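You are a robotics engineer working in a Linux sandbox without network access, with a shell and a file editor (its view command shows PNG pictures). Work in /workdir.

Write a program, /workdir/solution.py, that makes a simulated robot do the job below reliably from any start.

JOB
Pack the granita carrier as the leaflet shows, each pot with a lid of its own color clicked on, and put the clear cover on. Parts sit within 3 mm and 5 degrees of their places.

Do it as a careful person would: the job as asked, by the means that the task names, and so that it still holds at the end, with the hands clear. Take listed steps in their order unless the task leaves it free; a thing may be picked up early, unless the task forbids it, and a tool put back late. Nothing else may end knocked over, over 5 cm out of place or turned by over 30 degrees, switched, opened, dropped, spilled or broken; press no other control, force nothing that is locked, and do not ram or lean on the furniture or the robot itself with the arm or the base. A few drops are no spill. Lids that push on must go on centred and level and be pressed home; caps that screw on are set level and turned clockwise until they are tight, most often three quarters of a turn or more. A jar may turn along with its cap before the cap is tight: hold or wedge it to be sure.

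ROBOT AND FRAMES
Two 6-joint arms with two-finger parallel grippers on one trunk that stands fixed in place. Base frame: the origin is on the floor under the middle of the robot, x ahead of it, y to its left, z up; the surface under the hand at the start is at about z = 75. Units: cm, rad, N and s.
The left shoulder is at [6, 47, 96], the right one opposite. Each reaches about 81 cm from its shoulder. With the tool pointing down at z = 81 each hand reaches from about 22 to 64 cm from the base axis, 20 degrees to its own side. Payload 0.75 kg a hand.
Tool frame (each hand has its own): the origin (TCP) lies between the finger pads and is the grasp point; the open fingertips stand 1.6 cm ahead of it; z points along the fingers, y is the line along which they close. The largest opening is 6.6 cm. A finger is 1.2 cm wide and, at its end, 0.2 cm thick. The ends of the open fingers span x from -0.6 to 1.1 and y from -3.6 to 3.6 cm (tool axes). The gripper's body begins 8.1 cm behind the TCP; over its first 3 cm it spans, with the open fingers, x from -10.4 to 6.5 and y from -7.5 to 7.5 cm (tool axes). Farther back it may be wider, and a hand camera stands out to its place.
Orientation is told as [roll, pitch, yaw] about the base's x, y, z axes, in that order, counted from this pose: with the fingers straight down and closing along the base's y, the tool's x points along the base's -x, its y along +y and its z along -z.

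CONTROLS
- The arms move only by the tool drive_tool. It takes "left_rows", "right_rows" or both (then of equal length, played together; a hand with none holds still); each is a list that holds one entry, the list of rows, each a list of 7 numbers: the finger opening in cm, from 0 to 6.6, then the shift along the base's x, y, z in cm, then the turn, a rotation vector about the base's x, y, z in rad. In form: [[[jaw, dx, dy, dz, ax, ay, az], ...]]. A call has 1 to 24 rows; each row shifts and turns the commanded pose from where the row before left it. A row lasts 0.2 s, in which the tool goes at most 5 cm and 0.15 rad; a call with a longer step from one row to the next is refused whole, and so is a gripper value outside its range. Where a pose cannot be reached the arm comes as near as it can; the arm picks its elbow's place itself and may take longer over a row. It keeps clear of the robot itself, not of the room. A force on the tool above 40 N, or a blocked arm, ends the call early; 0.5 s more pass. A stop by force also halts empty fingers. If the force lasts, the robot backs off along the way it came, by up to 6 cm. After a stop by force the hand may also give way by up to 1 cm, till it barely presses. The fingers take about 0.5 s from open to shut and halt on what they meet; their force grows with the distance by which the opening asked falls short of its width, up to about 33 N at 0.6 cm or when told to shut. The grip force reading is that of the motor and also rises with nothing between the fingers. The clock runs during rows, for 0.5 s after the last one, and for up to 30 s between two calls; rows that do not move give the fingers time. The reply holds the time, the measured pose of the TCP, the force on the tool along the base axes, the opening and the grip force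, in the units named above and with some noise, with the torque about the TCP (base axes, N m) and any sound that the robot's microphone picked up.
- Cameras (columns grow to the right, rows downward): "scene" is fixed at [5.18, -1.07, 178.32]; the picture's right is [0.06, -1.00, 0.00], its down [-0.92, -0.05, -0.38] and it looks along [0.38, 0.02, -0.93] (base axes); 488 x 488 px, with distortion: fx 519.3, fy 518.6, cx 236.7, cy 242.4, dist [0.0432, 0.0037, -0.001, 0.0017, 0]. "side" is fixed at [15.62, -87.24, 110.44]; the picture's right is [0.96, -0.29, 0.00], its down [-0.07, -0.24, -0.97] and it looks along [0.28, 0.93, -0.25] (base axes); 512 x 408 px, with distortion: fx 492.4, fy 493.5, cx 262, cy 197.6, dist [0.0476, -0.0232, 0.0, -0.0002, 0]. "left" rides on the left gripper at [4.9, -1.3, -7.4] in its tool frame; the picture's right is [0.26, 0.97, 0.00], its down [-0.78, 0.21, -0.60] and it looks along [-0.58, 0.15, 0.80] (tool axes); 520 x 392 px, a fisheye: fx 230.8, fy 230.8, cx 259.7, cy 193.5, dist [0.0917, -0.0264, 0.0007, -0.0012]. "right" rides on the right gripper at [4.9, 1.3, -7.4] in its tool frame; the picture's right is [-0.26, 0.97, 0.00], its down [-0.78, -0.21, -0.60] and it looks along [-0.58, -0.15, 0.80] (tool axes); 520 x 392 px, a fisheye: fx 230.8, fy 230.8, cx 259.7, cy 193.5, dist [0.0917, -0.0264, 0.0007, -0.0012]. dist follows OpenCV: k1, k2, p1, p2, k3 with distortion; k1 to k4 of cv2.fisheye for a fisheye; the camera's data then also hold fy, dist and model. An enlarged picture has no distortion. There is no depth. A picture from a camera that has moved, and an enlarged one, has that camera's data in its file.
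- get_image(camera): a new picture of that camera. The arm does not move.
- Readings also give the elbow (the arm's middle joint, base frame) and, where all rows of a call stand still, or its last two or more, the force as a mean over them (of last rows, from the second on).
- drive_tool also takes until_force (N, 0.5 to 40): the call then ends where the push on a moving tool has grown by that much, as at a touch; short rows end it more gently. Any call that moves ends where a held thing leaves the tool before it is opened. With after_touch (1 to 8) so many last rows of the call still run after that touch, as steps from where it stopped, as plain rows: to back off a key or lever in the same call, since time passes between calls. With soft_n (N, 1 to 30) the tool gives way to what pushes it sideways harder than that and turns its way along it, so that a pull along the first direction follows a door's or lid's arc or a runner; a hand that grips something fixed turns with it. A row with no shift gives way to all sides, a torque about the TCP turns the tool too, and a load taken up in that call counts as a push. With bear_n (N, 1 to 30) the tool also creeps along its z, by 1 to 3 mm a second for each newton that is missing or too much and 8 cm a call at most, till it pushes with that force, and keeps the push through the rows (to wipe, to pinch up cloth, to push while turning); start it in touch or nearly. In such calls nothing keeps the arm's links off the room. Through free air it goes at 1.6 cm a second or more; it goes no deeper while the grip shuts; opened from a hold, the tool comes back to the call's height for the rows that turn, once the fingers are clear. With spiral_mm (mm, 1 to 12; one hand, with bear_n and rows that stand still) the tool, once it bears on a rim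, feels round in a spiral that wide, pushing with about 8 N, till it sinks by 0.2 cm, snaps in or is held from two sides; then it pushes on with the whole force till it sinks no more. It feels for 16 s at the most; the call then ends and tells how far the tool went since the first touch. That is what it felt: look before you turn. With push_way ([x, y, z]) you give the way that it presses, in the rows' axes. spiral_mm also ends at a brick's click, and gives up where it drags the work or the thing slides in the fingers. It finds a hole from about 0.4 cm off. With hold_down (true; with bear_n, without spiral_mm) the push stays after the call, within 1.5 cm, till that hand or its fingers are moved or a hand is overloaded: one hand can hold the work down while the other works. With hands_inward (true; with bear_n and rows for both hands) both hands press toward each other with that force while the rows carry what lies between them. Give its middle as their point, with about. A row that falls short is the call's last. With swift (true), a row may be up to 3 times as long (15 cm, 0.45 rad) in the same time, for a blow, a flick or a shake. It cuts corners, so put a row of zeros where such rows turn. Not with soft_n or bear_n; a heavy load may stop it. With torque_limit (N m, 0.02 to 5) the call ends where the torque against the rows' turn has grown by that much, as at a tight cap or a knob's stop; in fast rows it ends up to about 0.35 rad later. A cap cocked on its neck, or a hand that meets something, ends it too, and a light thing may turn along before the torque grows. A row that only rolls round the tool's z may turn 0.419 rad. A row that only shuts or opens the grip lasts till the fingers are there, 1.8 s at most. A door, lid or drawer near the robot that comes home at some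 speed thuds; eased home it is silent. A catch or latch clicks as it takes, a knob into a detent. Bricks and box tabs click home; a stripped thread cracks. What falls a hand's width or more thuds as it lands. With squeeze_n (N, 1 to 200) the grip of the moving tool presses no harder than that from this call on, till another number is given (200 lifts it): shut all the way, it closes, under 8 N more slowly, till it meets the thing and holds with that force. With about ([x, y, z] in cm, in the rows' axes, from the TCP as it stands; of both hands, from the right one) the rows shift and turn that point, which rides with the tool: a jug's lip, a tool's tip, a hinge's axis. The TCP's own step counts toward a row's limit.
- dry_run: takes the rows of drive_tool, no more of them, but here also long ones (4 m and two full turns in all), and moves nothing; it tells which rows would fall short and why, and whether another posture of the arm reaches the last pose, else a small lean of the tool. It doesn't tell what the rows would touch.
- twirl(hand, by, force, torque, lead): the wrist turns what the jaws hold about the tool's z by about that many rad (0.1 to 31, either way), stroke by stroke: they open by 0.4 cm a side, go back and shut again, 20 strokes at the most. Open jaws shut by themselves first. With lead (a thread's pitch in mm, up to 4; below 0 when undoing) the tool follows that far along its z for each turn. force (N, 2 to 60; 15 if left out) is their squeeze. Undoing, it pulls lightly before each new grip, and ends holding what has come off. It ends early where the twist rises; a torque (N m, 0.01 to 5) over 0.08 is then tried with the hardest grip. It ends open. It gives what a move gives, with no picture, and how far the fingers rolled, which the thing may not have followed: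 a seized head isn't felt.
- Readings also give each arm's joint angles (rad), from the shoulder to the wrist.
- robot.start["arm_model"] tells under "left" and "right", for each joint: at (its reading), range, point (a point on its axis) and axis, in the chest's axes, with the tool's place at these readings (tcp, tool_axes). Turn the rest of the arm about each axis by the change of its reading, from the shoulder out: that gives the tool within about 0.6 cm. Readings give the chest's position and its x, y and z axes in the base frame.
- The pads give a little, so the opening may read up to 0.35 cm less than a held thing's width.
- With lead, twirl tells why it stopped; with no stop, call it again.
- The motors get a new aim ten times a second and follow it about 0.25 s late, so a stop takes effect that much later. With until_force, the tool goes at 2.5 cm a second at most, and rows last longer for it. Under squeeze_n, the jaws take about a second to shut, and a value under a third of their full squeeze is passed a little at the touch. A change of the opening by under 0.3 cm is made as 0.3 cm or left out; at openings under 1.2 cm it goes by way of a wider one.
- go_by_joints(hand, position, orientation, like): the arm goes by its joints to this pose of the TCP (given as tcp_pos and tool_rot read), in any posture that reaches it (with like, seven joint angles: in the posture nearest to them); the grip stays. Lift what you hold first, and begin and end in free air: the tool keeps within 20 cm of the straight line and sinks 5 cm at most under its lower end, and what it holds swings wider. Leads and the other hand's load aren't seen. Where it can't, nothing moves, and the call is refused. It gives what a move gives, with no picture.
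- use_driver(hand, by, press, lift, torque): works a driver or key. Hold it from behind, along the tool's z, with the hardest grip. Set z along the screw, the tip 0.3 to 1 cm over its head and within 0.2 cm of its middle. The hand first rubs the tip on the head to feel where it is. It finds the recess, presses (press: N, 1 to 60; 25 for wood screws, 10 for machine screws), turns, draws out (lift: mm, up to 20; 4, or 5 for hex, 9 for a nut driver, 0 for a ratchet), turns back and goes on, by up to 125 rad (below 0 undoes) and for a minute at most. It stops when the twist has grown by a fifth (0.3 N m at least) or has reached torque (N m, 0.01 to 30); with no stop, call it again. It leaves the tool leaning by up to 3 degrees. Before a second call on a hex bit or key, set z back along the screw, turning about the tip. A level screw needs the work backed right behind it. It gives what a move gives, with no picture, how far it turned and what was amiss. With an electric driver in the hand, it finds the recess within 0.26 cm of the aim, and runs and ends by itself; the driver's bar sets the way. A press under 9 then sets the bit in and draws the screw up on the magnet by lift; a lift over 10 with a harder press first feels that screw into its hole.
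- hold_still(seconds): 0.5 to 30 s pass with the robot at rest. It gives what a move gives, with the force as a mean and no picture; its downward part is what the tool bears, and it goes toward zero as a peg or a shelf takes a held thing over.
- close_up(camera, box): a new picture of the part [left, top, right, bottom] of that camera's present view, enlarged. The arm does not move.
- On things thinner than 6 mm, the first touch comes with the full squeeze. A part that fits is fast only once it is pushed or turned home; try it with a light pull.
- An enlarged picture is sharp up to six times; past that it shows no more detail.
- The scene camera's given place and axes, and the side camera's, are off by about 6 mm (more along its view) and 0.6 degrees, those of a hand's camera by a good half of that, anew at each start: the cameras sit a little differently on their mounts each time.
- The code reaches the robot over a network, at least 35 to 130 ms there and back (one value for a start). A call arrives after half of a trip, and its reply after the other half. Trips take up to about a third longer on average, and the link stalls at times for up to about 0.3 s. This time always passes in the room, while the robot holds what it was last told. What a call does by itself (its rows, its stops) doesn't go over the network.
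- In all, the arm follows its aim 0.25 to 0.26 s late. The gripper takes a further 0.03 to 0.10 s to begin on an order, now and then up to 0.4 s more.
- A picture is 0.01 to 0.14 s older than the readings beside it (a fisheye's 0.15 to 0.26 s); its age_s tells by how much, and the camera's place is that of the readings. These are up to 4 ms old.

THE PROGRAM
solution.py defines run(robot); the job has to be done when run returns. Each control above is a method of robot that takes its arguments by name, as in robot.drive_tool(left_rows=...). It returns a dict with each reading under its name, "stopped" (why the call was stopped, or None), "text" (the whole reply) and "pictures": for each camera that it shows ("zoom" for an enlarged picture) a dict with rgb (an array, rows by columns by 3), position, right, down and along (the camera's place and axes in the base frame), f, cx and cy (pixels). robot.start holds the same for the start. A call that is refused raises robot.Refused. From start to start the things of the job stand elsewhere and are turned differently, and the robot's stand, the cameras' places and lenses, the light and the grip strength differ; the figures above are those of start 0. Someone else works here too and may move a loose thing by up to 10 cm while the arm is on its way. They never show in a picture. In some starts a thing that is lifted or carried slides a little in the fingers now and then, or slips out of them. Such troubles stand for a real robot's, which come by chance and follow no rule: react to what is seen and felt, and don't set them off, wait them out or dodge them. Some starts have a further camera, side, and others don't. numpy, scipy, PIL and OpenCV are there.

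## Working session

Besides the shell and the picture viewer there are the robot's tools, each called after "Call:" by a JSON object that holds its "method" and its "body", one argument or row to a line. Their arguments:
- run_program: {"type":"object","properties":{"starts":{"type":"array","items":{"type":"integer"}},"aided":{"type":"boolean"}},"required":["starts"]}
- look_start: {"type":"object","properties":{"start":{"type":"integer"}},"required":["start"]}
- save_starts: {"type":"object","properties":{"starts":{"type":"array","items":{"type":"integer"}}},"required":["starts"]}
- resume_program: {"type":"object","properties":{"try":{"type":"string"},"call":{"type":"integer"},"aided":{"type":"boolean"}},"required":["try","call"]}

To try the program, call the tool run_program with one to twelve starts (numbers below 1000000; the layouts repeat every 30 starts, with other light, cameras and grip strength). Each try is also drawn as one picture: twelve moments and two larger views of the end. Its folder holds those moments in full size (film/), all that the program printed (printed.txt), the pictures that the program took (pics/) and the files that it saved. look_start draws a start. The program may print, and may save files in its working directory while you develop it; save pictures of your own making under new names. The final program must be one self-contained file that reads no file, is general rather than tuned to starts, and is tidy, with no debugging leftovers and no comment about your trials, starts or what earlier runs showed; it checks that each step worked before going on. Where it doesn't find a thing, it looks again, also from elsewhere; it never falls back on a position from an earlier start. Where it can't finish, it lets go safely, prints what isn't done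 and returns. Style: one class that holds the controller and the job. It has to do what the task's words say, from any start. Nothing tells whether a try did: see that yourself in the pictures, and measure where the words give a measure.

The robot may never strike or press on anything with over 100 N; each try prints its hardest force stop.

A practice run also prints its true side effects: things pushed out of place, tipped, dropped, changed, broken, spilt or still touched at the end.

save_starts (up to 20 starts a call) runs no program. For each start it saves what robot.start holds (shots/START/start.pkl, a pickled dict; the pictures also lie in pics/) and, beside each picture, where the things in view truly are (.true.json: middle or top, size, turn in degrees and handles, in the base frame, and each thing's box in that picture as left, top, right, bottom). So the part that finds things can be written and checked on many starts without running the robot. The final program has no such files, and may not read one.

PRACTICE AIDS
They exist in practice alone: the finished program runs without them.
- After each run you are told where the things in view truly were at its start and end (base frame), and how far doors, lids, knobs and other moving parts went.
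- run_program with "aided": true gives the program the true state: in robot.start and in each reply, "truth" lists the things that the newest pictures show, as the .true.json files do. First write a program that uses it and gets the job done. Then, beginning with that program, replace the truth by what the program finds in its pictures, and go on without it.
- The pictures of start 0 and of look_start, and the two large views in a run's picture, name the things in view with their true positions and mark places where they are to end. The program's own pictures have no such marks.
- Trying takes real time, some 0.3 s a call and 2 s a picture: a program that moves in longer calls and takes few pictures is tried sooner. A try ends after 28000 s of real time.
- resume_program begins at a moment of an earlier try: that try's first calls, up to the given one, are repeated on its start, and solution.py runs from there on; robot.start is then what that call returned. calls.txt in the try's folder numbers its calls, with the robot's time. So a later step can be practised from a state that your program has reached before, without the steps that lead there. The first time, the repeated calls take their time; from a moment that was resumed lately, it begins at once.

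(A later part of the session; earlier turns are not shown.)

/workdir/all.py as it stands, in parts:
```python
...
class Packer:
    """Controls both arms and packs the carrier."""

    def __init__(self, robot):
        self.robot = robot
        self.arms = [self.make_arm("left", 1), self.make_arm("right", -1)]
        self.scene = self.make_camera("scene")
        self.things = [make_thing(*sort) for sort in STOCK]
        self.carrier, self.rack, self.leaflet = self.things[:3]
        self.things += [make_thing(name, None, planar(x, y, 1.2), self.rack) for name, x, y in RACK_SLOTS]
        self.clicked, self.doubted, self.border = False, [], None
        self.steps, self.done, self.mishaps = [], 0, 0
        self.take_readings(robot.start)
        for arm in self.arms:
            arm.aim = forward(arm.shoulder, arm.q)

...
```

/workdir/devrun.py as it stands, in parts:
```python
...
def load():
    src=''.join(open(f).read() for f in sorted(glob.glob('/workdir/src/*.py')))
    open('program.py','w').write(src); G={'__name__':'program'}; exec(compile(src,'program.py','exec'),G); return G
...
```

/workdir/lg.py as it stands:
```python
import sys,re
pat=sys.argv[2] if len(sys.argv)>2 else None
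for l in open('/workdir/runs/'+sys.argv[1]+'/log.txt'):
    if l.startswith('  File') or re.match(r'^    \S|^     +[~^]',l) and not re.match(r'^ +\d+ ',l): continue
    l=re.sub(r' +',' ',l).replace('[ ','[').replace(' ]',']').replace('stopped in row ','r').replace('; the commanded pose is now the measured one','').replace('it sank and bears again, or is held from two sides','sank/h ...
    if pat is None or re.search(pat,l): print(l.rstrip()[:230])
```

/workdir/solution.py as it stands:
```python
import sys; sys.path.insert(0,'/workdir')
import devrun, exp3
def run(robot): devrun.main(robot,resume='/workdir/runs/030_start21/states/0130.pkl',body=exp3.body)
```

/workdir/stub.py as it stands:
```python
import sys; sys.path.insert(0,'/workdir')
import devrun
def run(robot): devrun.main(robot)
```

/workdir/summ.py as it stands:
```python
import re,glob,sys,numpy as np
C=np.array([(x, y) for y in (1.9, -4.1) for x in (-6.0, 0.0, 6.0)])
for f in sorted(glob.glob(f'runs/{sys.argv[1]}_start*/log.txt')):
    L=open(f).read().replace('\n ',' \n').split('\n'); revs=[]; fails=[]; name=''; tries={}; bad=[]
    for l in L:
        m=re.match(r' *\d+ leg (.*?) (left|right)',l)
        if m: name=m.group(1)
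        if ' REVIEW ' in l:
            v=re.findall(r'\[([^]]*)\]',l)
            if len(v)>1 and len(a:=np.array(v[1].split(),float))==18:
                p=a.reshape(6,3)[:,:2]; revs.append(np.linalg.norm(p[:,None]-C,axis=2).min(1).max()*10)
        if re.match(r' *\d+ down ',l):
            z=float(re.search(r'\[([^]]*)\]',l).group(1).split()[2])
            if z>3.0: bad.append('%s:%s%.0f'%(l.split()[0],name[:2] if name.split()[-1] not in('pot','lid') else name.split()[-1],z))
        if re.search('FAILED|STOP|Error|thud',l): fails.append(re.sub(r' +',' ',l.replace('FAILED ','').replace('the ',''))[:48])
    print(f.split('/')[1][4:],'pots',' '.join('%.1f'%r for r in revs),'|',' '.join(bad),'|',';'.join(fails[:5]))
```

```bash
cd /workdir && python3 lg.py 037_start21 "draw|recentre|FAILED|leg .*pot|LAY|LYING|seek|STOP|thud|RESULT" | cut -c1-150; python3 lg.py 037_start21 REVIEW | tail -2 | cut -c1-200
```

```text
 0 draw 8 10.54
 17 seek carrier False 0.95 [56.11 -1.43] -91.77
 55 RESULT [-0.17 0.32 -0.07 0.37 0.4 0.09] [75.8 -0.7 104.4 -0.2 105.4 -0.1 117.2 -0.1 9.6 28.2]
 98 RESULT [-0.01 0.69 -0.55 -0.53 -0.38 -0.3] [48.1 -0.6 37.3 -1.2 40.1 -0.7 44.1 -0.5 8. 18.]
 144 RESULT [0.14 0.06 -0.69 -0.23 0.36 -0.01] [26.4 -0.6 34. -0.8 42.1 -0.7 2.5 12.4 3. 16.7]
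 190 RESULT [-0.22 1.19 -0.57 -0.06 -0.43 -0.01] [96. -0.6 95. -0.5 95. -0.5 95. -0.5 7.1 17.2]
 253 RESULT [0.46 1.36 -0.25 -0.19 0.16 0.42] [92.3 -0.3 90.3 -0.2 90.3 -0.2 11.2 17.7 11.2 18.1]
 292 RESULT [0.35 1.85 24.22 19.25 -0.01 -0.09] [124.7 24.2 1.3 1.7 11.5 12. 11.7 12.1 1.1 29.6]
 308 RESULT [0.55 2.3 23.97 18.11 -0.07 0.05] [114.4 24. 4.4 -0.2 4.3 14.1 4.7 13.3 0.2 23.5]
 324 RESULT [-0.16 0.4 -1.25 -0.04 -0.13 -0.] [4. 22.7 80.3 -1.3 80.3 -1.2 3.1 16.5 4.2 20.5]
 327 LAY 5.28
 327 leg yellow pot left 45.00 5.28 [46.37 25.88 77.11]
 349 LAY 5.81
 349 leg yellow pot left 45.00 5.81 [71.92 37.77 77.11]
 370 LAY 5.22
 370 leg red pot left 45.00 5.22 [58.62 28.45 77.11]
 390 LAY 5.71
 390 leg red pot left 90.00 5.71 [53.44 32.81 77.11]
 411 LYING yellow [46.47 28.49 77.23] 89.80
 411 LYING red [55.95 31.45 77.23] -29.94
 411 LYING yellow [69.79 39.1 77.23] 150.57
 416 seek carrier False 0.80 [56.11 -1.43] -91.77
 417 seek red pot True 0.95 [53.7 32.98] -37.50
 418 seek yellow pot True 0.96 [46.57 25.65] 75.00
 419 seek yellow pot True 0.84 [72.5 37.87] 135.00
 419 leg green pot left 7.50 13.68 [40. 3.6 75.]
 439 leg green pot right 37.50 9.18 [57.82 -7.48 76.]
 470 leg red pot left 45.00 7.52 [58.01 -1.48 76.]
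 499 leg red pot left 90.00 13.38 [42.7 5.2 77.11]
 524 leg red pot left 45.00 7.50 [51.82 -7.29 76.]
 557 leg yellow pot left 45.00 12.63 [58.19 4.52 76.]
 595 leg yellow pot left 45.00 6.65 [52.01 -1.3 76.]
 595 FAILED there is no free way for the arm
 600 seek carrier False 0.70 [56.11 -1.43] -91.76
 600 leg yellow pot left 60.00 10.14 [52.01 -1.3 76.]
 633 leg green pot left 30.00 7.65 [52.2 4.7 76.]
 779 recentre red lid [-0.06 1.74] 14.30
 996 recentre green lid [-5.94 -4.25] 8.62
1050 RESULT [0.05 0.09 -0.05 -0.58 -0.68 -0.23] [97.6 -0.3 106.6 -0.1 108.4 -0.1 83.3 0.3 0.6 22.3]
1013 REVIEW [0.85 1. 1. 1. 0.95 0.91 1.] [6.03 1.89 1.02 -0.03 1.8 1.02 5.96 -4.16 1.02 -5.88 1.91 1. -0. -4.19 1. -6.05 -4.1 1.]
1053 REVIEW [0.76 1.] [-0.02 -0.02 3.18]
```

View /workdir/runs/037_start21/film.png

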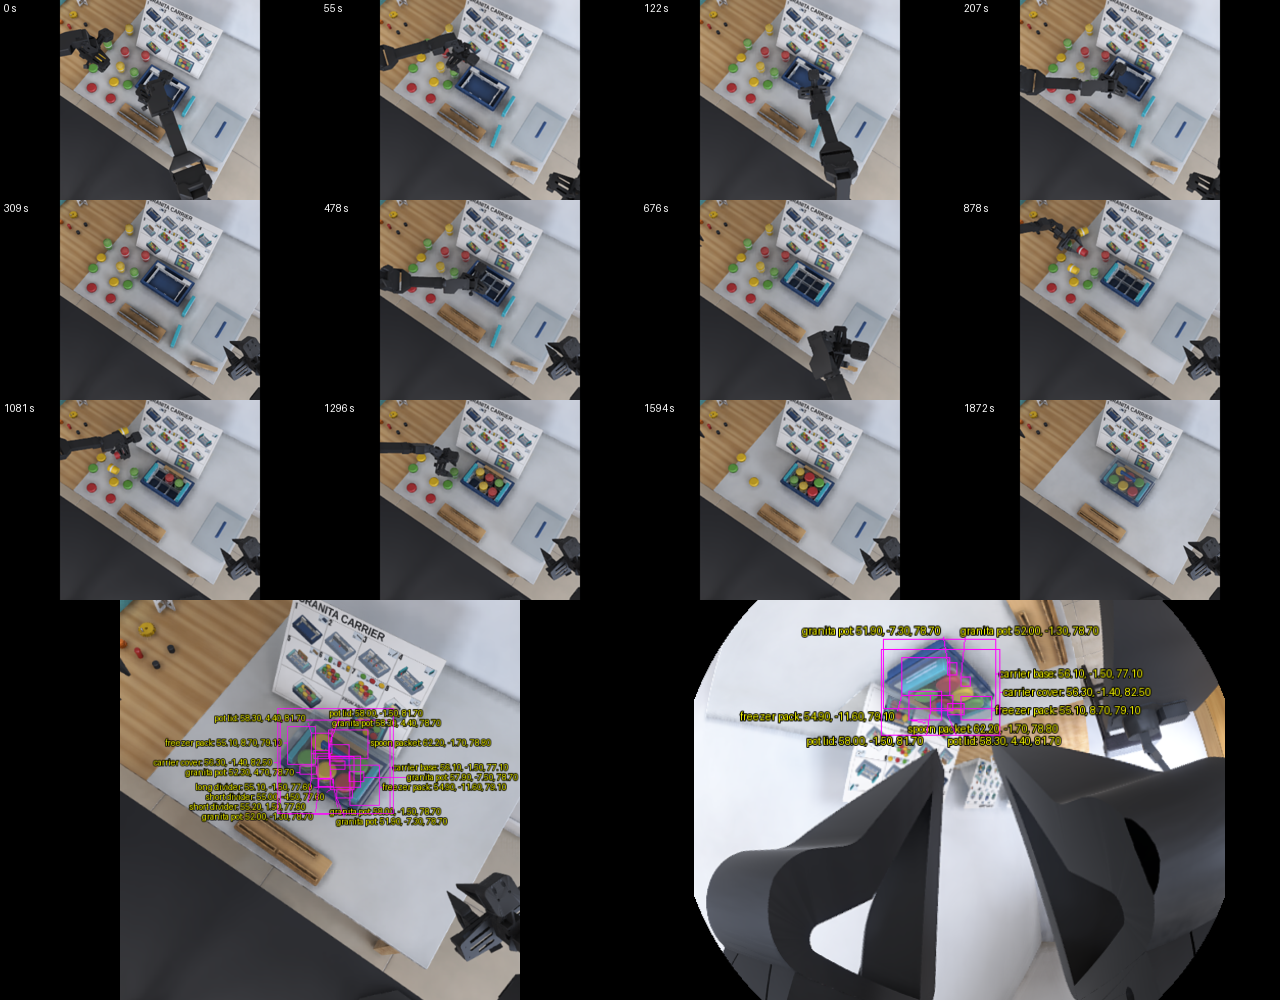

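```bash
cd /workdir && python3 lg.py 037_start21 | awk '$1>=256 && $1<=325' | cut -c1-170; grep -h -A14 -E "leg (spoon|freezer).* 7[78]\.[0-9]* *\]" runs/03[05]_start*/log.txt | grep -cE " leg "; for f in runs/03[05]_start*/log.txt; do n=$(grep -c " pressed " $f); [ $n -gt 0 ] && echo $f $n; done
```

```text
 256 show [55]
 256 REVIEW [0.92 0.91 0.97] [102.07 -9.51 8.69 -581.28 -53.3 55.23]
 256 PACK step 3 call 386 t 297
 256 leg spoon packet right 37.50 12.59 [62.19 -1.62 78.72]
 259 obs [56] share [0.99] n [93] fix [0.01 0.02 1.94 0.1 0.03 0.] spoon [-0.22 0.32 -0. -0. 0. -0.34] w 3.63
 261 obs [57] share [0.98] n [60] fix [-0.01 -0.03 0.92 -0.04 -0.1 -0.] spoon [0.41 -0.35 -0. 0. -0. 0.14] w 3.63
 266 gripped [0.02 0.01 -0.18] 1.50
 272 side [0.79] [-1.72 -0.61 2.41 0.33 0.35 -0.05]
 272 slide [0. 0. 0.75 0. -0.77 0.]
 272 obs [58, 59, 60] share [0.81 0.84] n [205 838] fix [0.41 -0.72 0.08 0.11 0.06 0.22] spoon [-0.15 -0.94 -0.72 -0.78 0.79 -0.32] carri [-0. -0. -0. 0. -0. 0.] w 1.50
 276 side [0.81] [0.19 2.01 -0.62 0.09 0.28 -0.31]
 276 slide [0. 0. -0. 0. -0. 0.]
 276 obs [61, 62, 63] share [0.82 0.86] n [210 743] fix [0.99 0.43 -0.28 0.23 0.34 0.1] spoon [-0.41 -0.1 0.14 -0.34 0.25 0.] carri [0.03 0. -0. 0. 0. 0.] w 1.50
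 278 aligned [-0.08 0.17 10.82 -0.27 0.5 0.41]
 287 down [0.74 -0.18 -1.23 0.2 -0.09 -0.17] [6.2 1.9 2.6]
 291 obs [] share [0.87] n [443] fix [0.81 0.26 0.03 0.11 0.25 0.21] carri [-0.04 -0.05 -0. 0. -0. -0.02] w 2.20
 292 side [0.71] [-2.24 0.9 2.13 0.26 0.16 -0.06]
 292 RESULT [0.35 1.85 24.22 19.25 -0.01 -0.09] [124.7 24.2 1.3 1.7 11.5 12. 11.7 12.1 1.1 29.6]
 292 show [64, 65, 66]
 303 pressed [0.88 -0.05 -0.42] [20.9 12.6 3.1]
 307 obs [] share [0.88] n [454] fix [0.5 0.34 0.3 0.15 0.12 0.19] carri [0.06 0.02 -0. 0. -0. 0.02] w 2.99
 308 side [0.67] [-3.23 -1.31 3.79 0.44 0.22 0.09]
 308 RESULT [0.55 2.3 23.97 18.11 -0.07 0.05] [114.4 24. 4.4 -0.2 4.3 14.1 4.7 13.3 0.2 23.5]
 308 show [67, 68, 69]
 319 pressed [1.63 0.26 -2.3] [18.4 11.7 5.3]
 323 obs [] share [0.81] n [417] fix [0.64 0.37 -0.07 0.2 0.16 0.16] carri [-0.01 -0.01 -0. 0. -0. 0.] w 2.99
 324 side [0.78] [-2.21 -1.26 3.64 0.43 0.32 0.03]
 324 RESULT [-0.16 0.4 -1.25 -0.04 -0.13 -0.] [4. 22.7 80.3 -1.3 80.3 -1.2 3.1 16.5 4.2 20.5]
 324 show [70, 71, 72]
 324 PACK step 3 call 454 t 390
18
runs/030_start17/log.txt 1
runs/030_start20/log.txt 2
runs/030_start21/log.txt 4
runs/030_start22/log.txt 1
runs/030_start23/log.txt 3
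runs/030_start24/log.txt 2
runs/035_start32/log.txt 1
runs/035_start33/log.txt 1
```

```bash
cd /workdir && cat > build.py <<'E'
import glob,re,ast,sys
src=''.join(open(f).read() for f in sorted(glob.glob('/workdir/src/*.py')))
src=re.sub(r'\n    def (note|show)\(self, \*args\):\n        pass\n','',src)
src=''.join(l for l in src.splitlines(True) if not re.search(r'self\.(note|show)\(|self\.debug|# dev$',l))
src=re.sub(r'\n{4,}','\n\n\n',src).rstrip()+'\n\n\ndef run(robot):\n    Packer(robot).run()\n'
tree=ast.parse(src); open(sys.argv[1] if len(sys.argv)>1 else '/workdir/final.py','w').write(src)
names=[n.id for n in ast.walk(tree) if isinstance(n,ast.Name) and isinstance(n.ctx,ast.Load)]+[n.attr for n in ast.walk(tree) if isinstance(n,ast.Attribute) and isinstance(n.ctx,ast.Load)]
for f in ast.walk(tree):
    if isinstance(f,ast.FunctionDef):
        if f.name not in names and f.name not in('run','__init__'): print('unused def',f.name)
        loads={n.id for n in ast.walk(f) if isinstance(n,ast.Name) and isinstance(n.ctx,ast.Load)}
        for n in ast.walk(f):
            if isinstance(n,ast.Name) and isinstance(n.ctx,ast.Store) and n.id not in loads and n.id!='_': print('unused',f.name,n.id)
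            if isinstance(n,ast.arg) and n.arg not in loads and n.arg!='self': print('unused arg',f.name,n.arg)
    if isinstance(f,ast.keyword) and f.arg and f.arg not in names and f.arg not in('axis','key','default'): print('kw',f.arg,end='; ')
for n in tree.body:
    if isinstance(n,ast.Assign):
        for t in ast.walk(n):
            if isinstance(t,ast.Name) and isinstance(t.ctx,ast.Store) and t.id not in names: print('unused const',t.id)
print('\nlines',src.count('\n'),'long',[(i+1,len(l)) for i,l in enumerate(src.split('\n')) if len(l)>130])
E
python3 build.py; cp stub.py solution.py
```

```text
unused watch before
kw white; kw black; kw blue; kw teal; kw wood; kw red; kw green; kw yellow; kw indexing; kw return_index; kw return_index; kw keepdims; kw order; kw keepdims; kw loss; kw f_scale; kw max_nfev; kw squeeze_n; kw squeeze_n; kw squeeze_n; kw initial; kw order; kw repeat; kw repeat; kw borderMode; kw repeat; kw position; kw orientation; kw mount; kw squeeze_n; kw keepdims; 
lines 1808 long []
```

Call:
{"method": "run_program", "body": {
  "starts": [65,66,67,68,69,70,71,72,73,74,75,76]
}}

```text
start 65: the program ran to its end; ended at 197 s after 88 calls; force stops 0; side effects: none; picture: runs/038_start65/film.png
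truly, at the start (base frame, cm): carrier base middle [51.3, -13.9, 77.1], turned -79.0 degrees; long divider middle [36.9, -13.0, 77.8], turned -90.0 degrees; short divider middle [32.1, -6.4, 77.8], turned -90.0 degrees; freezer pack middle [40.1, -31.5, 78.1], turned 172.0 degrees; short divider middle [32.1, -19.6, 77.8], turned -90.0 degrees; freezer pack middle [54.7, -30.8, 78.1], turned -5.0 degrees; spoon packet middle [33.5, -42.5, 77.8], turned 92.0 degrees; granita pot middle [60.7, 30.4, 77.7], turned -150.0 degrees; granita pot middle [59.3, 12.1, 77.7], turned 84.0 degrees; granita pot middle [74.6, 20.4, 77.7], turned -102.0 degrees; granita pot middle [49.7, 9.8, 77.7], turned -168.0 degrees; granita pot middle [50.1, 28.3, 77.7], turned -87.0 degrees; granita pot middle [61.3, 22.6, 77.7], turned -68.0 degrees; carrier cover middle [49.5, -43.9, 79.3], turned -1.0 degrees; pot lid middle [49.0, 18.3, 75.8], turned 6.0 degrees; pot lid middle [29.7, 6.0, 75.8], turned 142.0 degrees
truly, at the end (base frame, cm): carrier base middle [51.3, -13.9, 77.1], turned -79.0 degrees; long divider middle [36.9, -13.0, 77.8], turned -90.0 degrees; short divider middle [32.1, -6.4, 77.8], turned -90.0 degrees; freezer pack middle [40.1, -31.5, 78.1], turned 172.0 degrees; short divider middle [32.1, -19.6, 77.8], turned -90.0 degrees; freezer pack middle [54.7, -30.8, 78.1], turned -5.0 degrees; spoon packet middle [33.5, -42.5, 77.8], turned 92.0 degrees; granita pot middle [60.7, 30.4, 77.7], turned -150.0 degrees; granita pot middle [59.3, 12.1, 77.7], turned 84.0 degrees; granita pot middle [74.6, 20.4, 77.7], turned -102.0 degrees; granita pot middle [49.7, 9.8, 77.7], turned -168.0 degrees; granita pot middle [50.1, 28.3, 77.7], turned -87.0 degrees; granita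 pot middle [61.3, 22.6, 77.7], turned -68.0 degrees; carrier cover middle [49.5, -43.9, 79.3], turned -1.0 degrees; pot lid middle [49.0, 18.3, 75.8], turned 6.0 degrees; pot lid middle [29.7, 6.0, 75.8], turned 142.0 degrees
Gave up: no hand can bring the long divider to its place. Not packed: long divider, short divider, short divider, freezer pack, freezer pack, spoon packet, green pot, red pot, red pot, yellow pot, yellow pot, green pot, green lid, red lid, red lid, yellow lid, yellow lid, green lid, cover.

start 66: the program ran to its end; ended at 1891 s after 1174 calls; force stops 0; side effects: none; picture: runs/038_start66/film.png
truly, at the start (base frame, cm): carrier base middle [54.7, -14.0, 77.1], turned -87.0 degrees; long divider middle [33.6, -8.2, 77.8], turned -88.0 degrees; short divider middle [28.6, -1.8, 77.8], turned -88.0 degrees; freezer pack middle [37.3, -29.0, 78.1], turned -1.0 degrees; short divider middle [29.0, -15.0, 77.8], turned -88.0 degrees; freezer pack middle [56.1, -31.0, 78.1], turned -14.0 degrees; spoon packet middle [31.1, -46.8, 77.8], turned 115.0 degrees; granita pot middle [67.3, 13.1, 77.7], turned -149.0 degrees; granita pot middle [58.5, 7.4, 77.7], turned -121.0 degrees; granita pot middle [64.7, 27.0, 77.7], turned -116.0 degrees; granita pot middle [49.6, 4.3, 77.7], turned 139.0 degrees; granita pot middle [53.0, 27.8, 77.7], turned 26.0 degrees; granita pot middle [58.2, 14.9, 77.7], turned -94.0 degrees; carrier cover middle [49.5, -44.0, 79.3], turned 3.0 degrees; pot lid middle [48.3, 12.8, 75.8], turned -116.0 degrees; pot lid middle [38.4, 25.9, 75.8], turned -81.0 degrees
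truly, at the end (base frame, cm): carrier base middle [54.5, -14.0, 77.1], turned -86.0 degrees; long divider middle [53.4, -14.1, 77.6], turned -86.0 degrees; short divider middle [53.6, -17.1, 77.6], turned -176.0 degrees; freezer pack middle [54.2, -24.2, 79.1], turned 4.0 degrees; short divider middle [53.3, -11.1, 77.6], turned 4.0 degrees; freezer pack middle [53.0, -3.8, 79.1], turned 4.0 degrees; spoon packet middle [60.6, -13.7, 78.8], turned -86.0 degrees; granita pot middle [56.2, -8.0, 78.7], turned -175.0 degrees; granita pot middle [56.6, -13.8, 78.7], turned -128.0 degrees; granita pot middle [50.0, -8.3, 78.7], turned -162.0 degrees; granita pot middle [56.8, -19.9, 78.7], turned 93.0 degrees; granita pot middle [50.5, -14.2, 78.7], turned 30.0 degrees; granita pot middle [50.8, -20.3, 78.7], turned 160.0 degrees; carrier cover middle [54.6, -13.9, 82.5], turned 94.0 degrees; pot lid middle [56.2, -8.0, 81.7], turned -102.0 degrees; pot lid middle [56.6, -13.8, 81.7], turned -170.0 degrees

start 67: the program ran to its end; ended at 1606 s after 996 calls; force stops 0; side effects: none; picture: runs/038_start67/film.png
truly, at the start (base frame, cm): carrier base middle [49.0, -15.4, 77.1], turned -91.0 degrees; long divider middle [36.9, -13.0, 77.8], turned -90.0 degrees; short divider middle [32.1, -6.4, 77.8], turned -90.0 degrees; freezer pack middle [27.3, -19.7, 78.1], turned 84.0 degrees; short divider middle [32.1, -19.6, 77.8], turned -90.0 degrees; freezer pack middle [54.2, -32.8, 78.1], turned -2.0 degrees; spoon packet middle [39.6, -32.6, 77.8], turned -9.0 degrees; granita pot middle [50.2, 13.7, 77.7], turned -115.0 degrees; granita pot middle [58.7, 6.9, 77.7], turned -127.0 degrees; granita pot middle [76.4, 25.3, 77.7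], turned 163.0 degrees; granita pot middle [48.8, 5.4, 77.7], turned -88.0 degrees; granita pot middle [47.8, 23.8, 77.7], turned -79.0 degrees; granita pot middle [67.0, 13.1, 77.7], turned 63.0 degrees; carrier cover middle [42.7, -46.7, 79.3], turned 4.0 degrees; pot lid middle [40.5, 23.5, 75.8], turned -90.0 degrees; pot lid middle [32.8, 6.2, 75.8], turned -103.0 degrees
truly, at the end (base frame, cm): carrier base middle [49.0, -15.4, 77.1], turned -91.0 degrees; long divider middle [47.9, -15.4, 77.6], turned -91.0 degrees; short divider middle [47.8, -18.4, 77.6], turned 179.0 degrees; freezer pack middle [48.3, -5.2, 79.1], turned 178.0 degrees; short divider middle [47.9, -12.4, 77.6], turned 179.0 degrees; freezer pack middle [47.7, -25.6, 79.1], turned -1.0 degrees; spoon packet middle [55.0, -15.6, 78.8], turned 88.0 degrees; granita pot middle [51.0, -9.5, 78.7], turned -134.0 degrees; granita pot middle [44.7, -21.4, 78.7], turned 131.0 degrees; granita pot middle [45.0, -9.3, 78.7], turned 82.0 degrees; granita pot middle [50.7, -21.5, 78.7], turned -167.0 degrees; granita pot middle [45.0, -15.5, 78.7], turned 141.0 degrees; granita pot middle [51.0, -15.4, 78.7], turned 7.0 degrees; carrier cover middle [49.0, -15.3, 82.5], turned 89.0 degrees; pot lid middle [51.0, -9.5, 81.7], turned -123.0 degrees; pot lid middle [44.7, -21.4, 81.7], turned 145.0 degrees

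start 68: the program ran to its end; ended at 1398 s after 883 calls; force stops 0; side effects: none; picture: runs/038_start68/film.png
truly, at the start (base frame, cm): carrier base middle [52.2, 2.2, 77.1], turned -93.0 degrees; long divider middle [39.4, -0.8, 77.8], turned -90.0 degrees; short divider middle [34.6, 5.8, 77.8], turned -90.0 degrees; freezer pack middle [34.2, -18.1, 78.1], turned 173.0 degrees; short divider middle [34.6, -7.4, 77.8], turned -90.0 degrees; freezer pack middle [56.6, -15.2, 78.1], turned -13.0 degrees; spoon packet middle [28.7, -30.5, 77.8], turned -95.0 degrees; granita pot middle [64.5, 43.9, 77.7], turned -135.0 degrees; granita pot middle [60.0, 21.2, 77.7], turned -86.0 degrees; granita pot middle [68.3, 31.2, 77.7], turned -10.0 degrees; granita pot middle [50.9, 20.1, 77.7], turned -92.0 degrees; granita pot middle [56.0, 42.6, 77.7], turned -90.0 degrees; granita pot middle [48.0, 31.9, 77.7], turned 84.0 degrees; carrier cover middle [52.2, -30.5, 79.3], turned -4.0 degrees; pot lid middle [41.0, 35.6, 75.8], turned -92.0 degrees; pot lid middle [31.7, 19.7, 75.8], turned -77.0 degrees
truly, at the end (base frame, cm): carrier base middle [52.1, 2.3, 77.1], turned -93.0 degrees; long divider middle [51.0, 2.3, 77.6], turned -93.0 degrees; short divider middle [50.9, -0.6, 77.6], turned 177.0 degrees; freezer pack middle [51.7, 12.5, 79.1], turned -3.0 degrees; short divider middle [51.2, 5.3, 77.6], turned -3.0 degrees; freezer pack middle [50.6, -7.8, 79.1], turned -3.0 degrees; spoon packet middle [58.2, 1.9, 78.8], turned 87.0 degrees; granita pot middle [54.3, 8.2, 78.7], turned 174.0 degrees; granita pot middle [54.0, 2.3, 78.7], turned -78.0 degrees; granita pot middle [53.6, -3.8, 78.7], turned -22.0 degrees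; granita pot middle [48.4, 8.5, 78.7], turned -114.0 degrees; granita pot middle [48.1, 2.4, 78.7], turned -92.0 degrees; granita pot middle [47.7, -3.5, 78.7], turned 102.0 degrees; carrier cover middle [52.2, 2.4, 82.5], turned 87.0 degrees; pot lid middle [48.1, 2.4, 81.7], turned -55.0 degrees; pot lid middle [54.0, 2.3, 81.7], turned -11.0 degrees

start 69: the program ran to its end; ended at 1634 s after 1041 calls; force stops 0; side effects: none; picture: runs/038_start69/film.png
truly, at the start (base frame, cm): carrier base middle [53.9, -14.9, 77.1], turned -99.0 degrees; long divider middle [36.3, -14.8, 77.8], turned -91.0 degrees; short divider middle [31.7, -8.1, 77.8], turned -91.0 degrees; freezer pack middle [38.6, -33.7, 78.1], turned 5.0 degrees; short divider middle [31.4, -21.3, 77.8], turned -91.0 degrees; freezer pack middle [53.8, -33.9, 78.1], turned 4.0 degrees; spoon packet middle [27.3, -39.2, 77.8], turned 92.0 degrees; granita pot middle [49.1, 20.0, 77.7], turned 156.0 degrees; granita pot middle [57.9, 8.5, 77.7], turned -176.0 degrees; granita pot middle [57.2, 18.1, 77.7], turned -96.0 degrees; granita pot middle [49.6, 5.1, 77.7], turned -37.0 degrees; granita pot middle [56.7, 25.1, 77.7], turned -87.0 degrees; granita pot middle [65.1, 22.8, 77.7], turned -54.0 degrees; carrier cover middle [47.6, -46.3, 79.3], turned -6.0 degrees; pot lid middle [41.0, 22.4, 75.8], turned -92.0 degrees; pot lid middle [33.3, 4.1, 75.8], turned -94.0 degrees
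truly, at the end (base frame, cm): carrier base middle [53.9, -14.9, 77.1], turned -99.0 degrees; long divider middle [52.8, -14.7, 77.6], turned -99.0 degrees; short divider middle [52.4, -17.6, 77.6], turned 171.0 degrees; freezer pack middle [54.5, -4.7, 79.1], turned 171.0 degrees; short divider middle [53.3, -11.8, 77.6], turned 171.0 degrees; freezer pack middle [51.3, -24.7, 79.1], turned -9.0 degrees; spoon packet middle [59.9, -15.8, 78.8], turned 81.0 degrees; granita pot middle [49.9, -14.2, 78.7], turned 149.0 degrees; granita pot middle [49.0, -20.3, 78.7], turned 76.0 degrees; granita pot middle [50.7, -8.5, 78.7], turned -113.0 degrees; granita pot middle [54.8, -21.2, 78.7], turned -106.0 degrees; granita pot middle [56.6, -9.3, 78.7], turned -114.0 degrees; granita pot middle [55.8, -15.1, 78.7], turned -113.0 degrees; carrier cover middle [54.1, -14.8, 82.5], turned 81.0 degrees; pot lid middle [49.9, -14.2, 81.7], turned -141.0 degrees; pot lid middle [55.8, -15.1, 81.7], turned -103.0 degrees

start 70: the program ran to its end; ended at 1103 s after 607 calls; force stops 0; side effects: cc lid1 is still touched; cc pot2 is still touched; picture: runs/038_start70/film.png
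truly, at the start (base frame, cm): carrier base middle [52.7, -13.8, 77.1], turned -82.0 degrees; long divider middle [38.3, -14.3, 77.8], turned -89.0 degrees; short divider middle [33.4, -7.7, 77.8], turned -89.0 degrees; freezer pack middle [41.9, -33.2, 78.1], turned 3.0 degrees; short divider middle [33.6, -20.9, 77.8], turned -89.0 degrees; freezer pack middle [54.7, -31.9, 78.1], turned -15.0 degrees; spoon packet middle [29.0, -39.5, 77.8], turned -78.0 degrees; granita pot middle [42.3, 6.9, 77.7], turned 30.0 degrees; granita pot middle [61.9, 4.9, 77.7], turned -77.0 degrees; granita pot middle [71.5, 11.4, 77.7], turned 96.0 degrees; granita pot middle [50.6, 5.7, 77.7], turned -73.0 degrees; granita pot middle [68.5, 27.4, 77.7], turned 130.0 degrees; granita pot middle [60.9, 16.1, 77.7], turned 92.0 degrees; carrier cover middle [49.1, -46.2, 79.3], turned 1.0 degrees; pot lid middle [42.9, 25.7, 75.8], turned 111.0 degrees; pot lid middle [34.5, 3.7, 75.8], turned -91.0 degrees
truly, at the end (base frame, cm): carrier base middle [52.7, -13.8, 77.1], turned -82.0 degrees; long divider middle [51.6, -13.9, 77.6], turned -83.0 degrees; short divider middle [52.0, -16.8, 77.6], turned -173.0 degrees; freezer pack middle [53.1, -24.0, 79.1], turned 7.0 degrees; short divider middle [51.3, -10.9, 77.6], turned -172.0 degrees; freezer pack middle [50.5, -3.7, 79.1], turned 8.0 degrees; spoon packet middle [58.6, -12.9, 78.8], turned -82.0 degrees; granita pot middle [48.6, -14.3, 78.7], turned -69.0 degrees; granita pot middle [54.6, -13.5, 78.7], turned -178.0 degrees; granita pot middle [43.5, 3.7, 78.9], turned 106.0 degrees; granita pot middle [55.4, -19.5, 78.7], turned -155.0 degrees; granita pot middle [53.8, -7.5, 78.7], turned 129.0 degrees; granita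 pot middle [49.3, -20.3, 78.7], turned 0.0 degrees; carrier cover middle [49.1, -46.2, 79.3], turned 1.0 degrees; pot lid middle [42.9, 25.7, 75.8], turned 111.0 degrees; pot lid middle [34.6, 3.6, 75.8], turned -91.0 degrees
The left hand could not be cleared: the green pot did not go into place.
Gave up: no hand can bring the green pot to its place. Not packed: green pot, green lid, red lid, red lid, yellow lid, yellow lid, green lid, cover.

start 71: the program ran to its end; ended at 1343 s after 864 calls; force stops 0; side effects: none; picture: runs/038_start71/film.png
truly, at the start (base frame, cm): carrier base middle [51.8, -2.0, 77.1], turned -96.0 degrees; long divider middle [36.8, -1.8, 77.8], turned -89.0 degrees; short divider middle [31.9, 4.7, 77.8], turned -89.0 degrees; freezer pack middle [40.7, -23.5, 78.1], turned 15.0 degrees; short divider middle [32.1, -8.5, 77.8], turned -89.0 degrees; freezer pack middle [58.9, -22.8, 78.1], turned 21.0 degrees; spoon packet middle [29.2, -39.0, 77.8], turned 87.0 degrees; granita pot middle [50.4, 27.8, 77.7], turned -103.0 degrees; granita pot middle [59.8, 17.6, 77.7], turned -115.0 degrees; granita pot middle [57.7, 37.9, 77.7], turned 44.0 degrees; granita pot middle [51.2, 16.5, 77.7], turned -77.0 degrees; granita pot middle [49.9, 34.5, 77.7], turned -2.0 degrees; granita pot middle [62.2, 28.9, 77.7], turned -104.0 degrees; carrier cover middle [45.7, -37.1, 79.3], turned -2.0 degrees; pot lid middle [43.2, 38.9, 75.8], turned -90.0 degrees; pot lid middle [31.7, 16.5, 75.8], turned -79.0 degrees
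truly, at the end (base frame, cm): carrier base middle [51.8, -2.0, 77.1], turned -96.0 degrees; long divider middle [50.7, -1.9, 77.6], turned -96.0 degrees; short divider middle [50.4, -4.9, 77.6], turned 174.0 degrees; freezer pack middle [51.8, 8.3, 79.1], turned 175.0 degrees; short divider middle [51.1, 1.1, 77.6], turned -6.0 degrees; freezer pack middle [49.7, -12.0, 79.1], turned -6.0 degrees; spoon packet middle [57.7, -2.6, 78.8], turned 84.0 degrees; granita pot middle [54.4, 3.8, 78.7], turned -108.0 degrees; granita pot middle [53.7, -2.1, 78.7], turned -90.0 degrees; granita pot middle [48.4, 4.5, 78.7], turned -19.0 degrees; granita pot middle [53.0, -8.1, 78.7], turned -4.0 degrees; granita pot middle [47.7, -1.5, 78.7], turned 23.0 degrees; granita pot middle [47.2, -7.5, 78.7], turned -100.0 degrees; carrier cover middle [51.9, -1.9, 82.5], turned -96.0 degrees; pot lid middle [47.7, -1.5, 81.7], turned -66.0 degrees; pot lid middle [53.7, -2.1, 81.7], turned -14.0 degrees

start 72: the program ran to its end; ended at 1613 s after 1033 calls; force stops 0; side effects: none; picture: runs/038_start72/film.png
truly, at the start (base frame, cm): carrier base middle [56.5, -3.8, 77.1], turned -86.0 degrees; long divider middle [37.6, -5.4, 77.8], turned -90.0 degrees; short divider middle [32.8, 1.2, 77.8], turned -90.0 degrees; freezer pack middle [48.8, -21.9, 78.1], turned -155.0 degrees; short divider middle [32.7, -12.0, 77.8], turned -90.0 degrees; freezer pack middle [66.2, -22.1, 78.1], turned -24.0 degrees; spoon packet middle [34.7, -36.7, 77.8], turned 109.0 degrees; granita pot middle [53.3, 25.2, 77.7], turned -113.0 degrees; granita pot middle [65.2, 14.7, 77.7], turned 24.0 degrees; granita pot middle [66.6, 39.5, 77.7], turned -120.0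 degrees; granita pot middle [56.5, 15.6, 77.7], turned -99.0 degrees; granita pot middle [57.7, 35.9, 77.7], turned -110.0 degrees; granita pot middle [73.9, 27.6, 77.7], turned -169.0 degrees; carrier cover middle [51.7, -36.1, 79.3], turned 0.0 degrees; pot lid middle [49.6, 34.9, 75.8], turned -73.0 degrees; pot lid middle [34.9, 14.5, 75.8], turned -95.0 degrees
truly, at the end (base frame, cm): carrier base middle [56.4, -3.7, 77.1], turned -86.0 degrees; long divider middle [55.3, -3.8, 77.6], turned -86.0 degrees; short divider middle [55.6, -6.8, 77.6], turned -176.0 degrees; freezer pack middle [56.2, -13.9, 79.1], turned -175.0 degrees; short divider middle [55.0, -0.9, 77.6], turned -176.0 degrees; freezer pack middle [54.6, 6.3, 79.1], turned -176.0 degrees; spoon packet middle [62.5, -3.4, 78.8], turned -86.0 degrees; granita pot middle [57.9, 2.4, 78.7], turned -116.0 degrees; granita pot middle [52.8, -10.2, 78.7], turned 91.0 degrees; granita pot middle [51.9, 1.9, 78.7], turned -164.0 degrees; granita pot middle [58.7, -9.7, 78.7], turned -55.0 degrees; granita pot middle [52.3, -4.0, 78.7], turned -83.0 degrees; granita pot middle [58.3, -3.7, 78.7], turned 155.0 degrees; carrier cover middle [56.5, -3.8, 82.5], turned 94.0 degrees; pot lid middle [52.3, -4.0, 81.7], turned -37.0 degrees; pot lid middle [52.8, -10.2, 81.7], turned 19.0 degrees

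start 73: the program ran to its end; ended at 1144 s after 703 calls; force stops 0; side effects: cc lid2 is still touched; picture: runs/038_start73/film.png
truly, at the start (base frame, cm): carrier base middle [51.3, -3.9, 77.1], turned -94.0 degrees; long divider middle [36.7, -2.2, 77.8], turned -90.0 degrees; short divider middle [31.8, 4.4, 77.8], turned -90.0 degrees; freezer pack middle [36.0, -25.8, 78.1], turned 62.0 degrees; short divider middle [31.9, -8.8, 77.8], turned -90.0 degrees; freezer pack middle [59.9, -24.5, 78.1], turned 175.0 degrees; spoon packet middle [33.5, -40.6, 77.8], turned -82.0 degrees; granita pot middle [50.7, 26.9, 77.7], turned 87.0 degrees; granita pot middle [60.1, 28.8, 77.7], turned 127.0 degrees; granita pot middle [63.3, 38.9, 77.7], turned 11.0 degrees; granita pot middle [53.2, 15.4, 77.7], turned -79.0 degrees; granita pot middle [54.1, 39.8, 77.7], turned -118.0 degrees; granita pot middle [61.0, 16.4, 77.7], turned 57.0 degrees; carrier cover middle [55.4, -37.1, 79.3], turned 3.0 degrees; pot lid middle [39.2, 37.6, 75.8], turned 30.0 degrees; pot lid middle [31.8, 17.2, 75.8], turned 82.0 degrees
truly, at the end (base frame, cm): carrier base middle [51.3, -4.0, 77.1], turned -94.0 degrees; long divider middle [50.3, -3.9, 77.6], turned -94.0 degrees; short divider middle [50.1, -6.9, 77.6], turned 176.0 degrees; freezer pack middle [49.5, -13.9, 79.1], turned -4.0 degrees; short divider middle [50.5, -0.9, 77.6], turned -4.0 degrees; freezer pack middle [50.9, 6.3, 79.1], turned 176.0 degrees; spoon packet middle [57.3, -4.3, 78.8], turned -94.0 degrees; granita pot middle [53.6, 1.9, 78.7], turned -27.0 degrees; granita pot middle [53.2, -4.1, 78.7], turned 55.0 degrees; granita pot middle [47.7, 2.3, 78.7],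 turned -63.0 degrees; granita pot middle [53.0, -10.1, 78.7], turned -119.0 degrees; granita pot middle [47.8, -4.3, 78.7], turned 162.0 degrees; granita pot middle [46.8, -9.6, 78.7], turned 64.0 degrees; carrier cover middle [55.4, -37.1, 79.3], turned 3.0 degrees; pot lid middle [39.2, 37.6, 75.8], turned 30.0 degrees; pot lid middle [31.8, 17.2, 75.8], turned 82.0 degrees
The left hand could not be cleared: the green lid did not go into place.
Gave up: there is no free way for the arm. Not packed: green lid, red lid, red lid, yellow lid, yellow lid, green lid, cover.

start 74: the program ran to its end; ended at 1427 s after 894 calls; force stops 0; side effects: none; picture: runs/038_start74/film.png
truly, at the start (base frame, cm): carrier base middle [51.0, -3.0, 77.1], turned -90.0 degrees; long divider middle [36.7, -6.3, 77.8], turned -90.0 degrees; short divider middle [31.9, 0.3, 77.8], turned -90.0 degrees; freezer pack middle [27.4, -20.9, 78.1], turned 91.0 degrees; short divider middle [31.9, -12.9, 77.8], turned -90.0 degrees; freezer pack middle [55.0, -19.1, 78.1], turned 180.0 degrees; spoon packet middle [28.7, -35.7, 77.8], turned 59.0 degrees; granita pot middle [48.5, 21.5, 77.7], turned -94.0 degrees; granita pot middle [58.2, 15.5, 77.7], turned -107.0 degrees; granita pot middle [71.4, 21.5, 77.7], turned -35.0 degrees; granita pot middle [49.7, 14.2, 77.7], turned -111.0 degrees; granita pot middle [54.8, 37.6, 77.7], turned -100.0 degrees; granita pot middle [51.7, 28.8, 77.7], turned -68.0 degrees; carrier cover middle [48.6, -31.9, 79.3], turned 3.0 degrees; pot lid middle [67.8, 31.2, 75.8], turned -159.0 degrees; pot lid middle [36.9, 11.9, 75.8], turned -106.0 degrees
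truly, at the end (base frame, cm): carrier base middle [50.9, -3.1, 77.1], turned -90.0 degrees; long divider middle [49.8, -3.1, 77.6], turned -90.0 degrees; short divider middle [49.8, -6.0, 77.6], turned 180.0 degrees; freezer pack middle [50.1, 7.2, 79.1], turned 180.0 degrees; short divider middle [49.9, -0.1, 77.6], turned 0.0 degrees; freezer pack middle [49.9, -13.2, 79.1], turned 179.0 degrees; spoon packet middle [56.9, -3.1, 78.8], turned -90.0 degrees; granita pot middle [52.9, 2.8, 78.7], turned 167.0 degrees; granita pot middle [46.8, -8.9, 78.7], turned -97.0 degrees; granita pot middle [46.9, 2.9, 78.7], turned -22.0 degrees; granita pot middle [52.8, -9.0, 78.7], turned -131.0 degrees; granita pot middle [46.8, -3.0, 78.7], turned 179.0 degrees; granita pot middle [52.8, -3.0, 78.7], turned -137.0 degrees; carrier cover middle [51.0, -3.0, 82.5], turned 89.0 degrees; pot lid middle [46.8, -3.0, 81.7], turned 152.0 degrees; pot lid middle [46.8, -8.9, 81.7], turned -36.0 degrees

start 75: the program ran to its end; ended at 1555 s after 1009 calls; force stops 0; side effects: none; picture: runs/038_start75/film.png
truly, at the start (base frame, cm): carrier base middle [53.9, -5.4, 77.1], turned -94.0 degrees; long divider middle [37.3, -4.7, 77.8], turned -99.0 degrees; short divider middle [33.7, 2.6, 77.8], turned -99.0 degrees; freezer pack middle [43.1, -23.0, 78.1], turned -3.0 degrees; short divider middle [31.5, -10.5, 77.8], turned -99.0 degrees; freezer pack middle [58.4, -22.1, 78.1], turned 3.0 degrees; spoon packet middle [29.6, -32.0, 77.8], turned -109.0 degrees; granita pot middle [70.4, 31.5, 77.7], turned -17.0 degrees; granita pot middle [60.5, 18.4, 77.7], turned -172.0 degrees; granita pot middle [60.9, 32.2, 77.7], turned -141.0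 degrees; granita pot middle [53.2, 12.1, 77.7], turned -84.0 degrees; granita pot middle [40.6, 24.0, 77.7], turned -50.0 degrees; granita pot middle [58.0, 25.0, 77.7], turned -90.0 degrees; carrier cover middle [48.0, -36.5, 79.3], turned 168.0 degrees; pot lid middle [39.1, 40.2, 75.8], turned 0.0 degrees; pot lid middle [32.6, 18.5, 75.8], turned 10.0 degrees
truly, at the end (base frame, cm): carrier base middle [53.9, -5.4, 77.1], turned -94.0 degrees; long divider middle [52.8, -5.3, 77.6], turned -95.0 degrees; short divider middle [52.6, -8.3, 77.6], turned 176.0 degrees; freezer pack middle [53.7, 4.8, 79.1], turned -4.0 degrees; short divider middle [53.1, -2.3, 77.6], turned -4.0 degrees; freezer pack middle [52.0, -15.5, 79.1], turned -5.0 degrees; spoon packet middle [59.9, -5.9, 78.8], turned 86.0 degrees; granita pot middle [49.8, -5.0, 78.7], turned -60.0 degrees; granita pot middle [49.3, -11.1, 78.7], turned -135.0 degrees; granita pot middle [55.3, -11.6, 78.7], turned -135.0 degrees; granita pot middle [50.3, 0.9, 78.7], turned -149.0 degrees; granita pot middle [56.2, 0.5, 78.7], turned -53.0 degrees; granita pot middle [55.8, -5.6, 78.7], turned -44.0 degrees; carrier cover middle [54.0, -5.3, 82.5], turned 86.0 degrees; pot lid middle [49.8, -5.0, 81.7], turned 57.0 degrees; pot lid middle [49.3, -11.1, 81.7], turned -104.0 degrees

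start 76: the program ran to its end; ended at 1778 s after 1158 calls; force stops 0; side effects: none; picture: runs/038_start76/film.png
truly, at the start (base frame, cm): carrier base middle [57.9, -8.9, 77.1], turned -89.0 degrees; long divider middle [42.9, -8.5, 77.8], turned -91.0 degrees; short divider middle [38.2, -1.8, 77.8], turned -91.0 degrees; freezer pack middle [37.9, -26.7, 78.1], turned -25.0 degrees; short divider middle [37.9, -15.0, 77.8], turned -91.0 degrees; freezer pack middle [62.2, -28.2, 78.1], turned 4.0 degrees; spoon packet middle [35.3, -38.3, 77.8], turned -97.0 degrees; granita pot middle [54.5, 21.9, 77.7], turned 117.0 degrees; granita pot middle [60.9, 9.6, 77.7], turned -136.0 degrees; granita pot middle [70.2, 31.9, 77.7], turned -36.0 degrees; granita pot middle [69.3, 19.7, 77.7], turned -179.0 degrees; granita pot middle [59.9, 30.1, 77.7], turned -102.0 degrees; granita pot middle [52.9, 8.9, 77.7], turned -75.0 degrees; carrier cover middle [51.8, -41.6, 79.3], turned -4.0 degrees; pot lid middle [51.8, 34.6, 75.8], turned -67.0 degrees; pot lid middle [37.7, 11.6, 75.8], turned -94.0 degrees
truly, at the end (base frame, cm): carrier base middle [57.9, -8.9, 77.1], turned -89.0 degrees; long divider middle [56.9, -8.9, 77.6], turned -89.0 degrees; short divider middle [56.9, -11.9, 77.6], turned -178.0 degrees; freezer pack middle [56.8, 1.3, 79.1], turned 1.0 degrees; short divider middle [56.8, -5.9, 77.6], turned -179.0 degrees; freezer pack middle [57.3, -19.0, 79.1], turned 1.0 degrees; spoon packet middle [64.0, -8.8, 78.8], turned -89.0 degrees; granita pot middle [59.8, -2.8, 78.7], turned 110.0 degrees; granita pot middle [59.8, -8.9, 78.7], turned 94.0 degrees; granita pot middle [60.0, -14.8, 78.7], turned -124.0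 degrees; granita pot middle [53.8, -3.0, 78.7], turned 74.0 degrees; granita pot middle [53.9, -9.0, 78.7], turned -61.0 degrees; granita pot middle [53.9, -15.0, 78.7], turned 148.0 degrees; carrier cover middle [58.1, -8.8, 82.5], turned 91.0 degrees; pot lid middle [59.8, -2.8, 81.7], turned -75.0 degrees; pot lid middle [53.9, -15.0, 81.7], turned -84.0 degrees
```

```bash
cd /workdir; python3 summ.py 038 | cut -c1-330; python3 lg.py 038_start65 | head -60 | cut -c1-150
```

```text
start65 pots  |  |  74 no hand can bring long divider to its place ; 76 no hand can bring long divider to its place ; 78 no hand can bring long divider to its place ; 80 no hand can bring long divider to its place ; 82 no hand can bring long divider to its place 
start66 pots 0.8 1.5 | 185:sh16 213:sh9 | 283 fingers did not close on short divider ;308 short divider has turned in fingers 
start67 pots 2.3 1.6 |  | 398 red pot is not where it was ;604 there is no free way for arm 
start68 pots 1.4 1.1 | 194:sh16 218:sh20 | 
start69 pots 1.0 1.4 | 102:lo12 | 565 yellow pot is not where it was 
start70 pots  |  | 326 green lid seems to have been moved ;583 green pot did not go into place ;588 no hand can bring green pot to its place ;590 no hand can bring green pot to its place ;592 no hand can bring green pot to its place 
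start71 pots 1.0 1.4 |  | 355 green pot is not where it was 
start72 pots 0.6 1.4 | 105:lo7 122:lo33 914:lid4 | 698 fingers met something beside red lid 
start73 pots 0.7 | 190:sh30 639:lid3 | 412 STOP stopped in row 6 (left hand): held thin;413 red pot has slipped out ;681 green lid did not go into place ;687 there is no free way for arm ;687 there is no free way for arm 
start74 pots 5.9 1.5 | 103:lo7 | 
start75 pots 1.5 1.4 | 817:lid7 | 377 green pot is not where it was 
start76 pots 2.2 1.1 |  | 405 fingers met something beside green pot 
 0 PACK step 0 call 0 t 36
 12 seek carrier False 0.95 [51.31 -13.33] -79.24
 13 seek rack False 0.75 [36.98 -12.51] -89.92
 14 seek leaflet False 0.98 [65.44 -12.07] -95.87
 15 seek freezer pack False 0.72 [54.72 -30.23] 175.39
 18 seek freezer pack False 0.52 [40.18 -30.85] 173.53
 18 seek cover False 0.30 [0. 0.] 0.00
 19 seek spoon packet False 0.74 [33.64 -41.96] 92.33
 20 seek red pot False 0.92 [59.18 12.53] -0.00
 21 seek green pot False 0.85 [49.59 10.2] -0.00
 22 seek yellow pot False 0.92 [49.93 28.6] -0.00
 23 seek red pot False 0.92 [61.11 22.95] -0.00
 24 seek green pot False 0.90 [74.35 20.84] 0.00
 25 seek yellow pot False 0.89 [60.5 30.77] -0.00
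 26 seek red lid False 0.94 [29.67 6.38] 0.00
 27 seek green lid False 0.98 [40.24 5.95] -0.00
 28 seek yellow lid False 0.94 [40.43 18.17] -0.00
 29 seek red lid False 0.97 [32.21 15.53] -0.00
 30 seek green lid False 0.93 [37.86 27.69] -0.00
 31 seek yellow lid False 0.97 [48.92 18.69] 0.00
 33 seek carrier False 0.95 [51.31 -13.33] -79.24
 33 seek cover False 0.30 [0. 0.] 0.00
 35 seek cover False 0.30 [0. 0.] 0.00
 38 seek cover False 0.68 [42.55 -12.82] 100.70
 41 sighting 0.89
 43 sighting 0.92
 45 sighting 0.83
 47 sighting 0.79
 49 sighting 0.94
 51 sighting 0.91
 53 sighting 0.95
 57 sighting 0.97
 59 sighting 0.99
 61 sighting 0.99
 63 sighting 0.92
 65 sighting 0.96
 67 sighting 0.98
 69 sighting 0.97
 74 PACK step 0 call 74 t 669
 74 FAILED no hand can bring the long divider to its place
 76 seek carrier False 0.95 [51.82 -14.06] -79.66
 76 PACK step 0 call 76 t 695
 76 FAILED no hand can bring the long divider to its place
 78 seek carrier False 0.95 [51.82 -14.06] -79.66
 78 PACK step 0 call 78 t 717
 78 FAILED no hand can bring the long divider to its place
 80 seek carrier False 0.95 [51.82 -14.06] -79.66
 80 PACK step 0 call 80 t 738
 80 FAILED no hand can bring the long divider to its place
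 82 seek carrier False 0.95 [51.82 -14.06] -79.66
 82 PACK step 0 call 82 t 756
 82 FAILED no hand can bring the long divider to its place
 84 seek carrier False 0.95 [51.82 -14.06] -79.66
 84 PACK step 0 call 84 t 777
 84 FAILED no hand can bring the long divider to its place
 86 seek carrier False 0.95 [51.82 -14.06] -79.66
 86 PACK step 0 call 86 t 801
 86 FAILED no hand can bring the long divider to its place
 88 seek carrier False 0.95 [51.82 -14.06] -79.66
 88 PACK step 0 call 88 t 818
```

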